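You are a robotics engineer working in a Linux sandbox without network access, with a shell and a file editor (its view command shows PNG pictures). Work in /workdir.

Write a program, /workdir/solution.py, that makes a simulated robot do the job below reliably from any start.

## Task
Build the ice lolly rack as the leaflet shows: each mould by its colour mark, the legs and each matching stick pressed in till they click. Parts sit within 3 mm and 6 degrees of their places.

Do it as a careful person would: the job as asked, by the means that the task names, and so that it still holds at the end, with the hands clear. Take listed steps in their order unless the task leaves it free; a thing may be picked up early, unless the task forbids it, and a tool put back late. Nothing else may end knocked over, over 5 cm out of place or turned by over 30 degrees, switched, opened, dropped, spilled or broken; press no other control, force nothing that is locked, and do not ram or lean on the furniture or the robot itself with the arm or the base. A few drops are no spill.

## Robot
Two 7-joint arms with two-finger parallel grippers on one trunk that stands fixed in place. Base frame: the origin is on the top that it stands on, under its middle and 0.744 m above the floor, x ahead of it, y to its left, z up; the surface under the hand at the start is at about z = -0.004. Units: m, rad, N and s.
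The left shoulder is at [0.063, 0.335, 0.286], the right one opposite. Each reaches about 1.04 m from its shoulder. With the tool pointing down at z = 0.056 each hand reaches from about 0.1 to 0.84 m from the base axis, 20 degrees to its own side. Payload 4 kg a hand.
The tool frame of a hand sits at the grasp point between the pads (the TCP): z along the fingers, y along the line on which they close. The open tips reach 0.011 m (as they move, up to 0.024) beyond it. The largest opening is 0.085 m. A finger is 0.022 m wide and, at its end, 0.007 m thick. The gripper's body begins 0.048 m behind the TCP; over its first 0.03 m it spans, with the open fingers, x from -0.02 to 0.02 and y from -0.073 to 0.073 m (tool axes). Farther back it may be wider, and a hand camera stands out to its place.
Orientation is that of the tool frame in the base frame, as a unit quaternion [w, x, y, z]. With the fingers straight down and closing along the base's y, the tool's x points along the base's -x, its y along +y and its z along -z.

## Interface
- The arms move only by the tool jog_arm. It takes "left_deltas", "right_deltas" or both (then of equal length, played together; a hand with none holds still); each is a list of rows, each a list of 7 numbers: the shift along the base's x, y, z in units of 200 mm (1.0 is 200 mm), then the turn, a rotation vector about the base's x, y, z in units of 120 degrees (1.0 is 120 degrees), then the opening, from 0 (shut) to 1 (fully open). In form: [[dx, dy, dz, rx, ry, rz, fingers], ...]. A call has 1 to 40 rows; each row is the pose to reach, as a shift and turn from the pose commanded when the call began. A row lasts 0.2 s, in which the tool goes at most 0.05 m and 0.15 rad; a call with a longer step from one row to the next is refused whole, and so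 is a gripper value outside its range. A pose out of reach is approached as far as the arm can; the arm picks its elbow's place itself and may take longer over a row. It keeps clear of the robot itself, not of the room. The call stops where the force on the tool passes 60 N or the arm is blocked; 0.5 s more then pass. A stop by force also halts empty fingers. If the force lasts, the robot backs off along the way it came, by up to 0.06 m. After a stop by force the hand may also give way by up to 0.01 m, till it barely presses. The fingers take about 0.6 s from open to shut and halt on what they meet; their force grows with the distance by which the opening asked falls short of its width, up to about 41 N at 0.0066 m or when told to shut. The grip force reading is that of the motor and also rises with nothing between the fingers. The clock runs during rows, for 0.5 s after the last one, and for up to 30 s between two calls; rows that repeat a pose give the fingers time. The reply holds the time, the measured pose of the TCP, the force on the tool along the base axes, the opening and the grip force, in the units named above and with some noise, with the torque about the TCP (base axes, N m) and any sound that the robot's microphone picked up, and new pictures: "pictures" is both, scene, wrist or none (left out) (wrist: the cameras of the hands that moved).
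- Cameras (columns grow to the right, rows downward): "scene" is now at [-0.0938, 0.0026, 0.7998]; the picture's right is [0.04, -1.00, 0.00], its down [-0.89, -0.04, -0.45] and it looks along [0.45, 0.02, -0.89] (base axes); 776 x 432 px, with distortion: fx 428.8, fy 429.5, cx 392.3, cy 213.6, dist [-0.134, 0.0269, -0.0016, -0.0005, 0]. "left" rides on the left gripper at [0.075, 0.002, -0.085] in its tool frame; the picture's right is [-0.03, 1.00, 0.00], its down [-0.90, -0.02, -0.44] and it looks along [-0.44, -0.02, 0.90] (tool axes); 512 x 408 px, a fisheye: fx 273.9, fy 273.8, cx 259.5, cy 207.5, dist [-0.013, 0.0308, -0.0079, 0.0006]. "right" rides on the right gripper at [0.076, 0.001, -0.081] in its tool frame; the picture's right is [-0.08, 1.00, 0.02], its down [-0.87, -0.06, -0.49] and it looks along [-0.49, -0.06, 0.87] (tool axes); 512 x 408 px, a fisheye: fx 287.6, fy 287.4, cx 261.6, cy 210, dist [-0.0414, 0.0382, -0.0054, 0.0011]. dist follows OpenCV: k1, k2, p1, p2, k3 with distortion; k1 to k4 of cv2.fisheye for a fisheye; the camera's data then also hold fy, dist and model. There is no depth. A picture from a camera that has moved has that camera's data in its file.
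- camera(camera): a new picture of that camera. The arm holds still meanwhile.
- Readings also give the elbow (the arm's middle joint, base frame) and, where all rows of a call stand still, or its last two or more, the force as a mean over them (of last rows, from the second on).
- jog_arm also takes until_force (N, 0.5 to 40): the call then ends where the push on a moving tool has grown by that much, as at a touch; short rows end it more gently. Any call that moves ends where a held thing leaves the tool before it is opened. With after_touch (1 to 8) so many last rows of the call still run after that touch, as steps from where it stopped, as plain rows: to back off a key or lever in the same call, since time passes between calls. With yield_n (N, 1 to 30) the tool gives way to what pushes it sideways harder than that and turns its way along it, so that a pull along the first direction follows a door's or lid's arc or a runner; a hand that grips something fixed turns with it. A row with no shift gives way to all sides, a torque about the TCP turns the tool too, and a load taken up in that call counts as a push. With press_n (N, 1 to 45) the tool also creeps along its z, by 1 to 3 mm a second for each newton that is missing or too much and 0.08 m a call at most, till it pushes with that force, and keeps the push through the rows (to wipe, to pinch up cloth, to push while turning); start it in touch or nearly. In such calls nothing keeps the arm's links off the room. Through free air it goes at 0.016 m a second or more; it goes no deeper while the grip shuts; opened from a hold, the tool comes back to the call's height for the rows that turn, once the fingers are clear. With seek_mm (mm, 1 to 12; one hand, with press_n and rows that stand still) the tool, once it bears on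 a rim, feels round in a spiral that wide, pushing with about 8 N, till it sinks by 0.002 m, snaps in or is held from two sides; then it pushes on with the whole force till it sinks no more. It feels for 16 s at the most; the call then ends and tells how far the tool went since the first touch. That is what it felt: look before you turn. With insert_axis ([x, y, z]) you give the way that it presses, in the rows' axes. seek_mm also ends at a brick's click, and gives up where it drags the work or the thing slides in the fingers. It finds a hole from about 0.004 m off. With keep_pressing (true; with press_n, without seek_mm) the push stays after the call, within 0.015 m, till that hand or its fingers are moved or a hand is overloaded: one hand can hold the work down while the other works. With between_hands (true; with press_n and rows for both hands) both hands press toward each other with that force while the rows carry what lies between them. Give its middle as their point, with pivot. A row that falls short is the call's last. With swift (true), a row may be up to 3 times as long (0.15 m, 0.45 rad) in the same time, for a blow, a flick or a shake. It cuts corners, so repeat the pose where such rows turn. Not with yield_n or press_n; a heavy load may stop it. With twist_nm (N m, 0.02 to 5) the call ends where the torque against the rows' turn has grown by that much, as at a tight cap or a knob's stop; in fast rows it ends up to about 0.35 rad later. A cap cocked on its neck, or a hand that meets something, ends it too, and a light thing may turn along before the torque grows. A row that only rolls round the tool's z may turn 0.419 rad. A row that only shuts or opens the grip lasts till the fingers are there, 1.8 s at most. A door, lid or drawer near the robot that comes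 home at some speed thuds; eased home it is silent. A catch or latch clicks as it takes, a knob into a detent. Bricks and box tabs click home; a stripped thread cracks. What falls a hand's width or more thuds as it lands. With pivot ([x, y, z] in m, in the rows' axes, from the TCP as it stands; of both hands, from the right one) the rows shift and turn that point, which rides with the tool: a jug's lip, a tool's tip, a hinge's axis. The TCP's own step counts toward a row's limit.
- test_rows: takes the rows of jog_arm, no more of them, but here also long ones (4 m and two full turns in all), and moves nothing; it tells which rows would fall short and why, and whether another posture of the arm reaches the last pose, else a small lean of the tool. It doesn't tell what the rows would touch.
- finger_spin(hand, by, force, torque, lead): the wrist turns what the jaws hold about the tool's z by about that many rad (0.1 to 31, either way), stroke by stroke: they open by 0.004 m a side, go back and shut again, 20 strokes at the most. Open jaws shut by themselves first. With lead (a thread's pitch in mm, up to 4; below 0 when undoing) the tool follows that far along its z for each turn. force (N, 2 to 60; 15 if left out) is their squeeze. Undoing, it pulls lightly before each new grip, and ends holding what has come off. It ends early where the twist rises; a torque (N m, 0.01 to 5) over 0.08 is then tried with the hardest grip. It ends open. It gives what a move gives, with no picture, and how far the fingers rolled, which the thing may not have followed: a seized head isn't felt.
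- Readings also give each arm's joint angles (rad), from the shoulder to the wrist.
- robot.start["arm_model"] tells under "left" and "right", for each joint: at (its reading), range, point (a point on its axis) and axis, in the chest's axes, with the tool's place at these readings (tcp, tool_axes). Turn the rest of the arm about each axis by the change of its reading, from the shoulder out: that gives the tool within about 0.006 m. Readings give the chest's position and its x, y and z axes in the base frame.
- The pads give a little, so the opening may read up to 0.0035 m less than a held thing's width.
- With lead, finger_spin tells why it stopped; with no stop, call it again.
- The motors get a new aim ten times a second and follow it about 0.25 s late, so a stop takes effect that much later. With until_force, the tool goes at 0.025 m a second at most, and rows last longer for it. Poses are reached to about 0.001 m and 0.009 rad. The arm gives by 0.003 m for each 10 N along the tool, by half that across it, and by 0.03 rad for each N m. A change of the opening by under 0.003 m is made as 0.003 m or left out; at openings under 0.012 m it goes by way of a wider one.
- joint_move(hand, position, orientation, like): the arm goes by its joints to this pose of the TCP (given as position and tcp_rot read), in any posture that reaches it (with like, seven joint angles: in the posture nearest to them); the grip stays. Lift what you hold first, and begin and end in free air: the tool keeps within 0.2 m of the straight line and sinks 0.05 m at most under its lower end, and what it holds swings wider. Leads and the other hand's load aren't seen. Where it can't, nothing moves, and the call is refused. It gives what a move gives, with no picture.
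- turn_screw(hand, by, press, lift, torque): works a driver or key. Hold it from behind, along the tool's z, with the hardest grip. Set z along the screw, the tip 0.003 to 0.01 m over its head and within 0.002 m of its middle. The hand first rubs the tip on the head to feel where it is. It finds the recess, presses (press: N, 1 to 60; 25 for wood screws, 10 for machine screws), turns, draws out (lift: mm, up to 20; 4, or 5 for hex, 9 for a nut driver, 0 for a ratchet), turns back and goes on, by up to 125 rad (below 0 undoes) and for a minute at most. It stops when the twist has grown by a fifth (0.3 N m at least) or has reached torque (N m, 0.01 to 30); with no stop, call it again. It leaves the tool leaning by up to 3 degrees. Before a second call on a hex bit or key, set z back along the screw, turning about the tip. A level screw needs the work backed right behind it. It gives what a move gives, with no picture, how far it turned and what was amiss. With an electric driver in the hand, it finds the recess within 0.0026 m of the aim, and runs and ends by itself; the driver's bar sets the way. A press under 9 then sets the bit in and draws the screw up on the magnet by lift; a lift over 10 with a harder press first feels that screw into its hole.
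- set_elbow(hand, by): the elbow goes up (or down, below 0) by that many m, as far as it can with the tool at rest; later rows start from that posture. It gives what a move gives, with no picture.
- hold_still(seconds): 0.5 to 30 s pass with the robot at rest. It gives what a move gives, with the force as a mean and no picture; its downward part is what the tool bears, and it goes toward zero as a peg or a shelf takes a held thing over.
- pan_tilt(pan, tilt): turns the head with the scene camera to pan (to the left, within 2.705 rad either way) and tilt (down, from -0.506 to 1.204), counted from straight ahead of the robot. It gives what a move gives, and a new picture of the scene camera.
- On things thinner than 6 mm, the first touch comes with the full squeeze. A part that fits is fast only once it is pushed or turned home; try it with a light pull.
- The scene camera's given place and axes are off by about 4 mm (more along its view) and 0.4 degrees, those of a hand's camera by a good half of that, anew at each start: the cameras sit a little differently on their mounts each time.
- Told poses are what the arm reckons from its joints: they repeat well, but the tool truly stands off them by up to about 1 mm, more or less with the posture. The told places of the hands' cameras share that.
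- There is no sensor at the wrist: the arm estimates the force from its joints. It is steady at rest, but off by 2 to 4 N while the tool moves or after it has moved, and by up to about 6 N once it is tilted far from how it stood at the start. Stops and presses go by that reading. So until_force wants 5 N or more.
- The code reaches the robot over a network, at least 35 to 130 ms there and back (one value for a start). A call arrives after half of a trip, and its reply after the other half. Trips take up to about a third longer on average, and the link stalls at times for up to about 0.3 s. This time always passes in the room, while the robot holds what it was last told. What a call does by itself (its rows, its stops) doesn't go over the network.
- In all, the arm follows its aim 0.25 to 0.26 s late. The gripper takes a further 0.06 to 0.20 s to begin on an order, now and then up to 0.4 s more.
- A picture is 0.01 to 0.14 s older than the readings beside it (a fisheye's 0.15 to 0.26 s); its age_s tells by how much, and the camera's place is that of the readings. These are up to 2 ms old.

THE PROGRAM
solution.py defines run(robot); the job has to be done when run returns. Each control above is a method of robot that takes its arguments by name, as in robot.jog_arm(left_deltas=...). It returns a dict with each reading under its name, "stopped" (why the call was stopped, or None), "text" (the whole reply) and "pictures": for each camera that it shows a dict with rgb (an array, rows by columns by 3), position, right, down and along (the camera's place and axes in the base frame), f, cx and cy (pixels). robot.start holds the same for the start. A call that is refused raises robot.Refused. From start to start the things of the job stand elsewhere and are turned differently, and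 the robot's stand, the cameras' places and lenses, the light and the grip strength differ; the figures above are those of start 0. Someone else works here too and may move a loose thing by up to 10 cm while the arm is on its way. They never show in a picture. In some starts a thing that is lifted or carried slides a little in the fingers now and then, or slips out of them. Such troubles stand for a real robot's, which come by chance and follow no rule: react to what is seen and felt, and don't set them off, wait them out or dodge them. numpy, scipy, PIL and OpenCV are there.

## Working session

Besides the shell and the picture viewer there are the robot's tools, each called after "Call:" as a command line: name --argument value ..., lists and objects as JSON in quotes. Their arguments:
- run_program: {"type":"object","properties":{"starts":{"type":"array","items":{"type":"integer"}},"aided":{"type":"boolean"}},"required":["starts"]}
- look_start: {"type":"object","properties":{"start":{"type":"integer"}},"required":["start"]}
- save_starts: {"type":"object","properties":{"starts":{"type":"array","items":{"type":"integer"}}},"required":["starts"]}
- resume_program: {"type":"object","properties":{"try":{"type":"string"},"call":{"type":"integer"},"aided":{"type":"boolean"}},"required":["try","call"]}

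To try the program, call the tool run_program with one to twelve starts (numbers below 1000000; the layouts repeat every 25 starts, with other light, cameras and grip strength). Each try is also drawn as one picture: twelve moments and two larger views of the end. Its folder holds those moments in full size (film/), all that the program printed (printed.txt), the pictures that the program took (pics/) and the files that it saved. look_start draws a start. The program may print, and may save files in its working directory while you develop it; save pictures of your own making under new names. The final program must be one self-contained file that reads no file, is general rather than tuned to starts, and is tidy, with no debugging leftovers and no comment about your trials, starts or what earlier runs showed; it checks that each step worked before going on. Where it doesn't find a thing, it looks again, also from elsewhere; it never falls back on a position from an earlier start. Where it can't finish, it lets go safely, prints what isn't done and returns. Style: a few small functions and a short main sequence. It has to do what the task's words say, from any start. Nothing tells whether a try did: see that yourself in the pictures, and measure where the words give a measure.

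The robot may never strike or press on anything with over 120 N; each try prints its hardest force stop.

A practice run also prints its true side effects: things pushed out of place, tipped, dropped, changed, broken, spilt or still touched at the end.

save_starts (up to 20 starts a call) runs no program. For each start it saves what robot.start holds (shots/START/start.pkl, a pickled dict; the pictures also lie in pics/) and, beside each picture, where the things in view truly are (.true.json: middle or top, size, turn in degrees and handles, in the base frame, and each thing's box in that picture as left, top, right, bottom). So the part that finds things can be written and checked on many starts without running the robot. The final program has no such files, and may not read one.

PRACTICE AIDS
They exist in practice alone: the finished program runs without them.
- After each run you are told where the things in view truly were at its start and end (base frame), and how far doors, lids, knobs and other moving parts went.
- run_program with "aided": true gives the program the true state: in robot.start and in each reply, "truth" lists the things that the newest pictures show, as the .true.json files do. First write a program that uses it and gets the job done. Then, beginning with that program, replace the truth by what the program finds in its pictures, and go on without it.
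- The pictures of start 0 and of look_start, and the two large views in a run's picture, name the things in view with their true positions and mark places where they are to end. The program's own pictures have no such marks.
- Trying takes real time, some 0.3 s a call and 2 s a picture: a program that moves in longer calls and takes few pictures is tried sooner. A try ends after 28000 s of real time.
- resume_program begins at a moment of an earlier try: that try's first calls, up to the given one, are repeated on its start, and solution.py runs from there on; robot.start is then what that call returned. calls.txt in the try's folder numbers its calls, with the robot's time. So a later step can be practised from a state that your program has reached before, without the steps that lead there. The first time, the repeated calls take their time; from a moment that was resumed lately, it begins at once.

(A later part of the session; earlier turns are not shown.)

```bash
cd /workdir && cat build.sh && wc -l p*.py && cat p1_*.py p2_*.py p3_*.py
```

```text
cd /workdir
python - "$@" <<'P'
import glob,sys
src='\n\n'.join(open(f).read() for f in sorted(glob.glob('/workdir/p[0-9]_*.py')))
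if len(sys.argv)>1: src+='\n\n'+''.join(open('/workdir/'+f+'.py').read() for f in sys.argv[1:])
open('/workdir/solution.py','w').write(src)
compile(src,'solution.py','exec')
P
  209 p1_core.py
  276 p2_search.py
  176 p3_things.py
  215 p4_hand.py
  270 p5_scene.py
  201 p6_grips.py
  353 p7_job.py
 1700 total
"""Builds the ice lolly rack in the leaflet's order: legs, plate, moulds, sticks.

Things are found in the hand cameras' pictures by matching their shapes. A part that
stands is taken from above by the hand that suits it best. A part that lies is pinched
by the left hand, turned upright and passed to the right one.
"""
from contextlib import suppress
from dataclasses import dataclass, field, replace
from functools import cached_property, lru_cache, partial
from itertools import product

import cv2
import numpy as np
from numpy.linalg import inv, norm
from scipy.spatial import ConvexHull
from scipy.spatial.transform import Rotation

MM = 0.001
HUES = {"teal": 178, "blue": 223, "purple": 273, "pink": 342,
        "red": 2, "orange": 23, "yellow": 46, "green": 112}
HOLES = {colour: (52 * (k % 4) - 78, 36 if k < 4 else -36) for k, colour in enumerate(HUES)}
SOCKETS = (-114, 114)


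class Failed(Exception):
    """A step did not work."""


# ---------------------------------------------------------------- poses

def pose(at=(0, 0, 0), turn=(0, 0, 0)):
    frame = np.eye(4)
    frame[:3, :3] = cv2.Rodrigues(np.array(turn, float))[0]
    frame[:3, 3] = at
    return frame


def level(at, yaw):
    return pose(at, (0, 0, yaw))


def downward(at, yaw):
    """A tool that points down, with its camera toward the yaw."""
    return level(at, yaw) @ pose(turn=(np.pi, 0, 0))


def raised(frame, by):
    return pose((0, 0, by)) @ frame


def moved_to(frame, at):
    return pose(at - frame[:3, 3]) @ frame


def apply(frame, points):
    return np.asarray(points, float) @ frame[:3, :3].T + frame[:3, 3]


def unit(vectors):
    return vectors / (norm(vectors, axis=-1, keepdims=True) + 1e-12)


def wrap(angle, period=2 * np.pi):
    return (angle + period / 2) % period - period / 2


def bearing(vector):
    return np.arctan2(vector[1], vector[0])


def tilt_of(frame):
    return np.arccos(np.clip(frame[2, 2], -1, 1))


def change(start, end):
    """The shift and the turn that lead from one pose to the other."""
    return end[:3, 3] - start[:3, 3], Rotation.from_matrix(end[:3, :3] @ start[:3, :3].T).as_rotvec()


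def between(start, end, share):
    shift, turn = change(start, end)
    return moved_to(pose(turn=turn * share) @ start, start[:3, 3] + shift * share)


def apart(one, other):
    return norm(one[:3, 3] - other[:3, 3])


def around(at, reach):
    return [(middle - reach, middle + reach) for middle in at[:2]]


# ---------------------------------------------------------------- shapes, given in mm

def ring(length, width, z, at=(0, 0), radius=0):
    """Corners of a level, rounded rectangle, counter-clockwise."""
    corners = []
    for quarter, (sx, sy) in enumerate(((1, 1), (-1, 1), (-1, -1), (1, -1))):
        for angle in (quarter + np.linspace(0, 1, 4 if radius else 1)) * np.pi / 2:
            corners.append((at[0] + sx * (length / 2 - radius) + radius * np.cos(angle),
                            at[1] + sy * (width / 2 - radius) + radius * np.sin(angle), z))
    return np.array(corners)


def oval(length, width, *heights):
    """Corners of a level, squarish ellipse at each of the heights."""
    angles = np.linspace(0, 2 * np.pi, 20, endpoint=False)
    circle = np.column_stack([np.cos(angles), np.sin(angles)])
    corners = circle / norm(circle, 3, axis=1, keepdims=True) * (length / 2, width / 2)
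    return np.array([(x, y, z) for z in heights for x, y in corners])


def box(length, width, bottom, top, at=(0, 0)):
    return np.vstack([ring(length, width, z, at) for z in (bottom, top)])


def edge_samples(start, end, face, other_face, outward):
    """Rows of: a point on the edge, its direction, the two faces' normals, the way out."""
    count = int(np.ceil(norm(end - start) / (3 * MM)))
    direction = unit(end - start)
    return [(start + (end - start) * (k + 0.5) / count, direction, face, other_face, outward) for k in range(count)]


class Solid:
    """A convex body."""

    def __init__(self, corners):
        self.hull = ConvexHull(corners)
        planes = np.unique(self.hull.equations.round(6), axis=0)
        self.normals, self.offsets = planes[:, :3], planes[:, 3:]

    def distance(self, points):
        return (self.normals @ points.T + self.offsets).max(0)

    def hit(self, eye, rays, grown=0.0):
        """How far each ray goes till it enters the body; inf if it misses."""
        slope = self.normals @ rays.T + 1e-12
        reach = (grown - self.offsets - self.normals @ eye[:, None]) / slope
        enter = np.where(slope < 0, reach, 0).max(0)
        return np.where((0 < enter) & (enter < np.where(slope > 0, reach, np.inf).min(0)), enter, np.inf)

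    def edges(self):
        hull, rows = self.hull, []
        for face, neighbours in enumerate(hull.neighbors):
            for corner, other in enumerate(neighbours):
                a, b = hull.equations[[face, other], :3]
                if face < other and a @ b < 0.999:
                    rows += edge_samples(*hull.points[np.delete(hull.simplices[face], corner)], a, b, unit(a + b))
        return rows


class Shape:
    """Convex bodies, and the rims of bright level faces (holes run clockwise).

    Of angular bodies, the edges within the outline show as well.
    """

    def __init__(self, scale, bodies=(), rims=(), angular=False):
        self.solids, self.angular = [Solid(corners * scale * MM) for corners in bodies], angular
        up = np.array([0, 0, 1.0])
        groups = [[row for rim in rims for a, b in zip(rim, np.roll(rim, -1, 0))
                   for row in edge_samples(a * scale * MM, b * scale * MM, up, -up, unit(np.cross(b - a, up)))]]
        groups += [solid.edges() for solid in self.solids]
        self.samples = np.array(sum(groups, []))
        self.owner = np.repeat(np.arange(len(groups)) - 1, [len(group) for group in groups])
        self.radius = norm(self.samples[:, 0], axis=1).max()

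    @cached_property
    def points(self):
        return np.vstack([self.samples[::3, 0]] + [solid.hull.points for solid in self.solids])

    def distance(self, points):
        return np.min([solid.distance(points) for solid in self.solids], axis=0)

    def gap(self, other, frame):
        """The distance to another shape at that pose in this one's frame; below 0 if they overlap."""
        return min(self.distance(apply(frame, other.points)).min(), other.distance(apply(inv(frame), self.points)).min())

    def outline(self, eye):
        """Points, directions and ways out of the outline seen from the eye."""
        sight = self.samples[:, 0] - eye
        faces = ((self.samples[:, 2:4] * sight[:, None]).sum(2) < 0).sum(1)
        shown = (faces > 0) if self.angular else (faces == 1)
        samples, owner, sight = self.samples[shown], self.owner[shown], sight[shown]
        limit = np.where((owner < 0) | self.angular, norm(sight, axis=1) + np.where(owner < 0, -MM, MM), 1e3)
        free = np.ones(len(samples), bool)
        for k, solid in enumerate(self.solids):
            free &= (owner == k) | (solid.hit(eye, unit(sight)) > limit)
        return samples[free, 0], samples[free, 1], samples[free, 4]


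def tip_reach(opening):
    """How far the finger tips reach beyond the TCP at an opening."""
    return np.sqrt(0.05715 ** 2 - (opening / 2 - 0.005) ** 2) - 0.0325


@lru_cache(maxsize=None)
def gripper_in_mm(opening):
    half, tip = opening / 2, tip_reach(opening * MM) / MM
    finger = [(22, half, half + 7, tip - 37, tip), (18, half + 7, half + 14, tip - 40, tip - 5),
              (40, half + 1, half + 32, tip - 60, tip - 38), (40, 10, 62 + half / 6, -95, tip - 55)]
    fingers = [box(length, outer - inner, back, front, (0, side * (inner + outer) / 2))
               for length, inner, outer, back, front in finger for side in (1, -1)]
    palm, camera = box(72, 88, -140, -63), box(34, 32, -118, -80, (86, 0))
    return Shape(1, fingers + [palm, camera, box(125, 92, -185, -140, (17, 0)), oval(100, 100, -350, -185)])


def gripper(opening):
    return gripper_in_mm(round(opening / MM))
# ---------------------------------------------------------------- pictures

def sample(image, pixels):
    return cv2.remap(image, pixels.astype(np.float32), None, cv2.INTER_LINEAR)


def make_channel(rgb, name):
    """A picture of how much each pixel looks like what the name says."""
    if name in ("white", "shiny"):
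        return rgb.min(2)
    if name == "dark":
        return -rgb.max(2)
    if name == "relief":
        light = np.log(rgb.min(2) + 0.15)
        return np.clip(4 * (cv2.GaussianBlur(light, (0, 0), 0.8) - cv2.GaussianBlur(light, (0, 0), 4)), -0.5, 0.5)
    hue, saturation, value = cv2.split(cv2.cvtColor(cv2.GaussianBlur(rgb, (0, 0), 0.7), cv2.COLOR_RGB2HSV))
    purity = saturation * value / (value + 0.1)
    if name in ("plain", "blank"):      # what is blank is plain and light
        rough = np.maximum(np.tanh(np.hypot(*np.gradient(np.log(value + 0.15))) / 0.05), purity > 0.3)
        return -np.maximum(rough, np.clip(3.5 - 5 * value, 0, name == "blank"))
    off = np.abs(wrap(hue - HUES[name], 360))
    rival = np.min([np.abs(wrap(hue - HUES[other], 360)) for other in HUES if other != name], axis=0)
    return purity * np.clip((rival - off) / 8 + 0.75, 0, 1) * np.clip((35 - off) / 10, 0, 1)


class View:
    """A fisheye picture, its camera's pose and how far each ray is free of known things."""

    COARSE = 4

    def __init__(self, picture, tool, opening):
        self.tool, self.opening, self.channels = tool, opening, {}
        axes = Rotation.from_matrix(np.column_stack([picture[way] for way in ("right", "down", "along")]))
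        self.frame = self.told = pose(picture["position"], axes.as_rotvec())
        self.focal = np.array([picture["f"], picture["fy"]])
        self.centre = np.array([picture["cx"], picture["cy"]])
        self.lens = np.append(np.asarray(picture["dist"])[3::-1], 1)
        rgb = picture["rgb"].astype(np.float32)
        lit = rgb[::4, ::4].reshape(-1, 3)
        lit = lit[lit.mean(1) >= np.median(lit.mean(1))] + 1e-3
        self.rgb = (rgb / np.median(lit / lit.mean(1, keepdims=True), axis=0) / np.median(lit)).astype(np.float32)
        rows, columns = np.mgrid[:rgb.shape[0]:self.COARSE, :rgb.shape[1]:self.COARSE]
        self.rays = self.directions(np.dstack([columns, rows]) + (self.COARSE - 1) / 2)
        self.hide_behind([])

    def channel(self, name):
        if name not in self.channels:
            self.channels[name] = make_channel(self.rgb, name).astype(np.float32)
        return self.channels[name]

    def directions(self, pixels):
        flat = (pixels - self.centre) / self.focal
        angle = radius = norm(flat, axis=-1, keepdims=True)
        for _ in range(6):
            angle = radius / np.polyval(self.lens, angle ** 2)
        return np.concatenate([unit(flat) * np.sin(angle), np.cos(angle)], -1)

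    def project(self, points):
        local = (points - self.frame[:3, 3]) @ self.frame[:3, :3]
        radius = np.hypot(local[..., :1], local[..., 1:2]) + 1e-12
        angle = np.arctan2(radius, local[..., 2:])
        return self.centre + self.focal * local[..., :2] * (angle * np.polyval(self.lens, angle ** 2) / radius)

    def depth(self, shape, frame, grown=0.0):
        """How far each ray goes till it meets a shape; inf where it misses."""
        local = inv(frame) @ self.frame
        eye, rays = local[:3, 3], self.rays @ local[:3, :3].T
        near = eye @ eye - (rays @ eye) ** 2 < (shape.radius + 5 * MM) ** 2
        depth = np.full(near.shape, np.inf, np.float32)
        for solid in shape.solids:
            depth[near] = np.minimum(depth[near], solid.hit(eye, rays[near], grown))
        return depth

    def hide_behind(self, bodies):
        self.free = np.where(self.rays[..., 2] > 0.55, 10, 0).astype(np.float32)
        self.free[[0, -1]] = self.free[:, [0, -1]] = 0
        for shape, frame in bodies:
            self.free = np.minimum(self.free, self.depth(shape, frame, 3 * MM) + 5 * MM)

    def distance(self, points):
        return norm(points - self.frame[:3, 3], axis=-1)

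    def sees(self, pixels, distances):
        patches = np.float32(pixels).reshape(len(pixels), -1, 2) / self.COARSE - 0.5
        return distances < cv2.remap(self.free, patches, None, cv2.INTER_NEAREST).reshape(distances.shape)


# ---------------------------------------------------------------- matching shapes

@dataclass
class Look:
    """How a thing shows in pictures, and the ways in which it may rest."""

    shape: Shape
    rests: list
    channel: str = "white"      # in which its outline shows
    cue: str = "relief"         # in which it is searched for
    step: float = 2 * MM        # of the search
    period: float = np.pi       # of its turns about the vertical
    tilt: float = 0.0           # how far it may lean from a rest
    guesses: int = 12           # how many of the search's finds are matched closely
    enough: float = 0.45        # the support from which it counts as found
    probes: list = None         # points where the cue is high, and low
    marks: dict = field(default_factory=dict)
    twins: list = field(default_factory=list)   # turns after which it looks much the same

    def __post_init__(self):
        if self.probes is None:
            samples = self.shape.samples[np.linspace(0, len(self.shape.samples) - 1, 80).astype(int)]
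            self.probes = [samples[:, 0] + by * samples[:, 4] for by in (-2 * MM, 1.5 * self.step)]


@dataclass
class Match:
    """A pose, and how well the views bear it out."""

    frame: np.ndarray
    share: float = 0    # of the outline's points that lie on edges
    hits: int = 0       # their number
    seen: int = 0       # the most points in sight in one view

    @property
    def support(self):
        return self.share * self.seen / (self.seen + 10)


def match_edges(shape, frame, view, channel, reach):
    """For each outline point in sight: its place, its pull on the picture, the gap to the nearest edge."""
    points, along, out = shape.outline(apply(inv(frame), view.frame[:3, 3]))
    points = apply(frame, points)
    pixels = view.project(points)
    seen = view.sees(pixels, view.distance(points))
    if not seen.any():
        return np.zeros((0, 3)), np.zeros((0, 3)), np.zeros(0)
    points, pixels = points[seen], pixels[seen]
    slopes = (view.project(points[:, None] + 1e-5 * np.eye(3)) - pixels[:, None]) / 1e-5
    along, out = (np.einsum("ni,nij->nj", way[seen] @ frame[:3, :3].T, slopes) for way in (along, out))
    normal = unit(along[:, ::-1] * (1, -1))
< truncated lines 365-404 >
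...or edge in edges))


class Evidence:
    """What the views show of a channel on a grid over an area, layer by layer."""

    def __init__(self, views, channel, area, step, border):
        self.views, self.channel, self.step, self.layers = views, channel, step, {}
        self.border = int(border / step) + 2
        self.xs, self.ys = (np.arange(low - self.border * step, high + (self.border + 1) * step, step)
                            for low, high in area)

    def layer(self, number):
        """The weighted mean of the views; only every fourth row and column is projected, the rest is interpolated."""
        if number not in self.layers:
            xs, ys = (values[::4] + 1.5 * self.step for values in (self.xs, self.ys))
            points = np.stack(np.broadcast_arrays(xs[:, None], ys, self.step * number), -1)
            total, count = 0, 0.5
            for view in self.views:
                pixels, distances = (cv2.resize(np.float32(coarse), None, fx=4, fy=4)
                                     for coarse in (view.project(points), view.distance(points)))
                weight = view.sees(pixels, distances) * (0.35 / distances) ** 2
                total, count = total + weight * sample(view.channel(self.channel), pixels), count + weight
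            self.layers[number] = (total / count)[:len(self.xs), :len(self.ys)]
        return self.layers[number]

    def mean_at(self, points):
        """The mean over the points, for each shift of them to a place in the area."""
        rows, columns = len(self.xs) - 2 * self.border, len(self.ys) - 2 * self.border
        total = np.zeros((rows, columns), np.float32)
        for row, column, layer in np.rint(points / self.step + (self.border, self.border, 0)).astype(int):
            total += self.layer(layer)[row:row + rows, column:column + columns]
        return total / len(points)

    def peaks(self, inside, outside, rest, yaws, count):
        """The shifts and turns of a resting shape at which its inside stands out most, with their scores."""
        best = turns = -1.0
        for yaw in yaws:
            frame = level((0, 0, 0), yaw) @ rest
            score = self.mean_at(apply(frame, inside)) - self.mean_at(apply(frame, outside))
            best, turns = np.maximum(score, best), np.where(score > best, yaw, turns)
        for _ in range(count):
            row, column = np.unravel_index(best.argmax(), best.shape)
            at = self.xs[row + self.border], self.ys[column + self.border], 0
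            yield best[row, column], level(at, turns[row, column]) @ rest
            cv2.circle(best, (int(column), int(row)), int(0.02 / self.step), -1, -1)


def marks_seen(marks, frame, views):
    """How clearly the views show the colour marks of a thing at that pose."""
    total = 0
    for view, (colour, at) in product(views, marks.items()):
        point = apply(frame, [[at]])
        pixel = view.project(point)
        total += (view.sees(pixel, view.distance(point)) * sample(view.channel(colour), pixel)).item()
    return total


def colour_covered(look, frame, views):
    """By how many patches of the views a shape at that pose covers more of its colour than of others."""
    total = 0
    for view in views:
        shade = cv2.resize(view.channel(look.channel), view.free.shape[::-1])
        total += (np.minimum(shade[view.depth(look.shape, frame) < view.free] / 0.15, 2) - 1).sum()
    return total


def blank_share(shape, frame, views):
    """The share of a shape's image that is blank in the views; what is hidden of it counts a little against that."""
    blank = total = 1e-6
    for view in views:
        depth = view.depth(shape, frame, -MM)
        shade = cv2.resize(view.channel("blank"), depth.shape[::-1])
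        blank += (shade[depth < view.free] > -0.45).sum()
        total += 0.75 * (depth < view.free).sum() + 0.25 * np.isfinite(depth).sum()
    return blank / total


def recognise(look, views, area, table, vacant=lambda frame: True):
    """The best match of a look at a vacant place in the area; what has fallen is also tried in its twin poses."""
    def best_of(guesses):
        slack = (0.01, 0.01, 0.003, look.tilt, look.tilt, 0.2, 0)
        matches = [(score, fit(look.shape, frame, views, look.channel, slack)) for score, frame in guesses]
        if look.cue in HUES:
            matches = [(colour_covered(look, match.frame, views), match) for _, match in matches]
        elif look.channel == "shiny":
            matches = [(match.hits, match) for _, match in matches]
        return max(matches, key=lambda pair: (vacant(pair[1].frame), pair[0] * pair[1].support ** 2))[1]

    radius = norm(np.vstack(look.probes), axis=1).max()
    evidence = Evidence(views, look.cue, area, look.step, radius)
    yaws = np.arange(-look.period / 2, look.period / 2, 2 * look.step / radius)
    count = max(4, look.guesses // len(look.rests))
    peaks = [peak for rest in look.rests for peak in evidence.peaks(*look.probes, raised(rest, table), yaws, count)]
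    best = best_of(sorted(peaks, key=lambda peak: (vacant(peak[1]), peak[0]))[-look.guesses:])
    if look.twins and (tilt_of(best.frame) > 0.6 or look.cue not in HUES):
        best = best_of((1, best.frame @ twin) for twin in look.twins)
    best.frame = max(best.frame, best.frame @ level((0, 0, 0), np.pi), key=lambda frame: marks_seen(look.marks, frame, views))
    return best
# ---------------------------------------------------------------- the things of the set

PERCHED = [pose((0, 0, z)) for z in np.arange(0.06, 0.22, 0.007)]
TUMBLED = [pose((0, 0, z), (tilt, 0, 0)) @ level((0, 0, 0), roll) for z, tilt, roll in
           product(np.arange(0.02, 0.18, 0.01), np.linspace(0, np.pi, 11), np.arange(4) * np.pi / 4)]


@dataclass(eq=False)
class Thing:
    """Something on the table: its bulk, how it looks, and where it is."""

    name: str
    bulk: Shape
    look: Look = None           # as it is laid out
    fallen: tuple = ()          # after a fall
    close: Look = None          # from close above, if that tells more
    frame: np.ndarray = None
    built: bool = False         # whether it is a piece of the rack by now

    @property
    def corners(self):
        return apply(self.frame, self.bulk.points)

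    @cached_property
    def centre(self):
        return (self.bulk.points.min(0) + self.bulk.points.max(0)) / 2

    @property
    def stands(self):
        return tilt_of(self.frame) < 0.6

    def gap(self, shape, frame):
        return self.bulk.gap(shape, inv(self.frame) @ frame)


@dataclass(eq=False)
class Part(Thing):
    """A thing that is to be built in."""

    anchor: Thing = None        # what it is built onto
    seat: np.ndarray = None     # its place in the anchor's frame
    entry: float = 0.0          # how far over its seat it is clear of the rack
    tips: float = 0.0           # the finger tips' height on it when it is held from above
    width: float = 0.0          # between the pads then
    passing: tuple = (0, 0)     # the stretch of it where a pinch leaves room for the other hand
    brim: float = 0.0           # the thickness of one that stands up when it lies
    tabs: tuple = ()            # the bodies of it that can be pinched alone
    turns: tuple = (0, np.pi)   # the ways round in which it fits
    clicks: bool = False
    tried: list = field(default_factory=list)   # the tool's poses in which it was grasped
    offers: int = 0             # how often it was brought to its place
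    dropped: bool = False       # whether it has fallen since it was last seen

    @property
    def place(self):
        return (self.anchor.frame if self.anchor.built else self.anchor.place) @ self.seat

    @property
    def hover(self):
        """How far over its seat it is brought; it may have slid down in the fingers."""
        return max(self.entry + 0.03, 0.065)

    @property
    def wedged(self):
        """Whether it sits so far in that a pull would bring its anchor along."""
        shift = change(self.place, self.frame)[0]
        return self.clicks and self.stands and norm(shift[:2]) < 3 * MM and shift[2] < self.entry / 2


def make_leaflet():
    slope = pose(turn=(0, -np.pi / 3, 0))
    board = ring(297, 420, 0, (148.5, 0))
    wedge = np.vstack([board, apply(inv(slope), ring(150, 420, 0, (75, 0)))])
    look = Look(Shape(1, rims=[board]), [slope], step=4 * MM, period=1.0, guesses=40, enough=0.4)
    return Thing("leaflet", Shape(1, [wedge]), look)


def make_base(scale):
    sockets = [(x, 0) for x in SOCKETS]
    rims = [ring(18.3, 102.6, 0, at) for at in sockets] + [ring(6.6, 90.8, 0, at)[::-1] for at in sockets]
    bodies = [box(18.3, 102.6, -14, 0, at) for at in sockets] + [box(256, 140, -20, -14)]
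    look = Look(Shape(scale, rims=rims + [ring(256, 140, -14, radius=6)]), [pose((0, 0, 20 * scale * MM))], "shiny", enough=0.5)
    return Thing("base", Shape(scale, bodies), look, built=True)


def make_site(scale, base):
    """The space that the finished rack takes."""
    return Part("site", Shape(scale, [box(256, 148, -20, 85), box(190, 128, 85, 141)]), anchor=base, seat=pose())


def make_stand(name, scale, height, slot, stock):
    """A tray with a bridge that is plain but for its edge, its eight slots and the stock that stands that high over them."""
    mm = scale * MM
    slots = list(product((-90, -30, 30, 90), (-39, 39)))
    plain = list(product((-114, -60, 0, 60, 114), range(-64, 65, 16), [0]))
    rough = list(product(range(-110, 111, 20), (-72, 72), [0])) + list(product((-122, 122), range(-60, 61, 20), [0]))
    rough += [(*at, z) for at in slots for z in np.linspace(0, stock, 5)]
    bridge = [box(244, 144, -5, 0)] + [box(5, 144, 6 - height, 0, (x, 0)) for x in (-119.5, 119.5)]
    rim = [box(4, 322, -height, 11 - height, (x, -77)) for x in (-134, 134)]
    rim += [box(272, 4, -height, 11 - height, (0, y)) for y in (-236, 82)]
    tray = np.vstack([ring(272, 322, z - height, (0, -77), 12) for z in (0, 11)])
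    look = Look(Shape(scale, bridge + [tray], [ring(*slot, 0, at) for at in slots]), [level((0, 0, height * mm), -np.pi / 2)],
                "dark", "plain", guesses=1, enough=0.25, probes=[np.array(plain) * mm, np.array(rough) * mm],
                twins=[pose(at) for at in product((0, -0.009, 0.009), np.arange(-2, 3) * 0.009, [0])])
    return Thing(name, Shape(scale, bridge + rim), look)


def fallen_leg(scale, bulk, standing):
    """A leg that lies or leans shows by its blank face; one that has landed on an edge, by the edge on top."""
    def rests(turns, heights):
        leans = [pose(turn=(tilt, 0, 0)) @ pose(turn=(0, roll, 0)) for tilt, roll in turns]
        return [raised(lean, z * MM - apply(lean, bulk.points)[:, 2].min()) for z, lean in product(heights, leans)]

    def points(*grids):
        return np.array([point for grid in grids for point in product(*grid)]) * scale * MM

    across, up, middle = range(-40, 41, 10), range(-80, 0, 9), pose((0, 0, -43.5 * scale * MM))
    face, rim = points((across[::2], [0], up[::2])), points(((-45, 45), [0], up), (across, [0], (-87, 0)))
    turns = [(0.3, 0), (0.6, 0), (0.95, 0), (1.3, 0), (1.3, np.pi / 4), (np.pi / 2, 0)]
    lying = Look(bulk, rests(turns, (2, 7, 20)), "shiny", "blank", 3 * MM, 2 * np.pi, 0.1, 60, 0.5, [face, rim],
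                 twins=[middle @ pose(turn=(0, roll, 0)) @ inv(middle) for roll in np.arange(4) * np.pi / 2])
    on_edge = replace(lying, rests=rests(product([0], (0, 0.1, 0.2, 0.3)), (0, 4, 8, 12)), cue="relief", step=2 * MM, tilt=0.05)
    strip = [points((across, (-1, 1), [0])), points((across, (-7, 7), [0]))]
    return lying, replace(on_edge, probes=strip), replace(on_edge, probes=standing.probes)


def make_leg(scale, base, socket):
    mm = scale * MM
    tops = [ring(length, 6, z, (x, 0)) for length, z, x in
            ((7, 0, -41.5), (12, 12, -30), (44, 0, 0), (12, 12, 30), (7, 0, 41.5))]
    bulk = Shape(scale, [box(90, 6, -87, 0)] + [box(16, 6, 0, 12, (x, 0)) for x in (-30, 30)], angular=True)
    standing = Look(Shape(scale, rims=tops), [pose((0, 0, z * mm)) for z in (88, 92, 107)])
    return Part("leg", bulk, standing, fallen_leg(scale, bulk, standing), anchor=base, seat=level((socket * mm, 0, 73 * mm), np.pi / 2),
                entry=14 * mm, tips=-28 * MM, width=6 * mm, passing=(0.01, 0.018), tabs=(1, 2), clicks=True)


def make_plate(scale, base):
    """It goes on with the teal row at the back, as on the leaflet."""
    mm = scale * MM
    holes = [ring(27, 49, 0, at, 9) for at in HOLES.values()]
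    marks = {colour: ring(32, 8, 0, (x, np.sign(y) * 68)) for colour, (x, y) in HOLES.items()}
    slots = [ring(7, 17, 0, at) for at in product(SOCKETS, (-30, 30))]
    look = Look(Shape(scale, rims=[rim[::-1] for rim in [*holes, *marks.values(), *slots]]),
                [pose((0, 0, z * mm)) for z in (8, 16, 24)], step=3 * MM, tilt=0.1,
                marks={colour: corners.mean(0) * mm for colour, corners in marks.items()})
    fallen = replace(look, rests=[rest for rest in TUMBLED if tilt_of(rest) < 0.7 and rest[2, 3] < 0.125], period=2 * np.pi)
    return Part("plate", Shape(scale, [box(252, 148, -4, 0), box(40, 6, 0, 22)]), look, (fallen,), anchor=base,
                seat=level((0, 0, 77 * mm), 0 if base.frame[0, 1] > 0 else np.pi),
                entry=12 * mm, tips=3.5 * MM, width=6 * mm, turns=(0,))


def colour_looks(shape, colour, rests, tilt):
    twins = [pose(turn=(0, flip + swing, 0)) @ pose(turn=(nod, 0, 0))
             for flip, swing, nod in product((0, np.pi), (0, -0.3, 0.3), (0, -0.3, 0.3))]
    look = Look(shape, rests, colour, colour, 5 * MM, 2 * np.pi, tilt, enough=0.22, twins=twins)
    return look, (replace(look, rests=PERCHED, tilt=0.03, guesses=30), replace(look, rests=TUMBLED, tilt=0.1, guesses=30))


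def make_mould(scale, plate, colour):
    mm = scale * MM
    taper = np.vstack([oval(48, 26, -21), oval(37, 18, -100)])
    shape = Shape(scale, [oval(48, 26, -18, 0), oval(54, 32, -21, -18), taper])
    rests = [pose((0, 0, 103 * mm)), pose((0, 0, 20 * mm), (1.48, 0, 0)), pose((0, 0, 31 * mm), (0, 1.47, 0))]
    mouth = Look(Shape(scale, rims=[oval(43.7, 21.3, 0)]), rests[:1], "dark")
    return Part(colour + " mould", shape, *colour_looks(shape, colour, rests, 0.003), mouth, anchor=plate,
                seat=level(np.append(HOLES[colour], 21) * mm, np.pi / 2), entry=79 * mm, tips=-14 * mm, width=26 * mm,
                passing=(-90 * mm, -50 * mm))


def make_stick(scale, mould, colour):
    mm = scale * MM
    blade = np.vstack([box(14, 3, -59, -5), ring(6, 3, -64)])
    shape = Shape(scale, [oval(22, 10.4, 3, 43), oval(56, 32, 0, 3), oval(43, 22, -5, 0), blade])
    rests = [pose((0, 0, z * mm), (tilt, 0, 0)) for z, tilt in ((75, 0), (18, 1.34), (18, 1.85))]
    return Part(colour + " stick", shape, *colour_looks(shape, colour, rests, 0.03), anchor=mould, seat=pose(),
                entry=65 * mm, tips=11 * mm, width=10.4 * mm, passing=(-56 * mm, -24 * mm), brim=8 * mm, clicks=True)
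```

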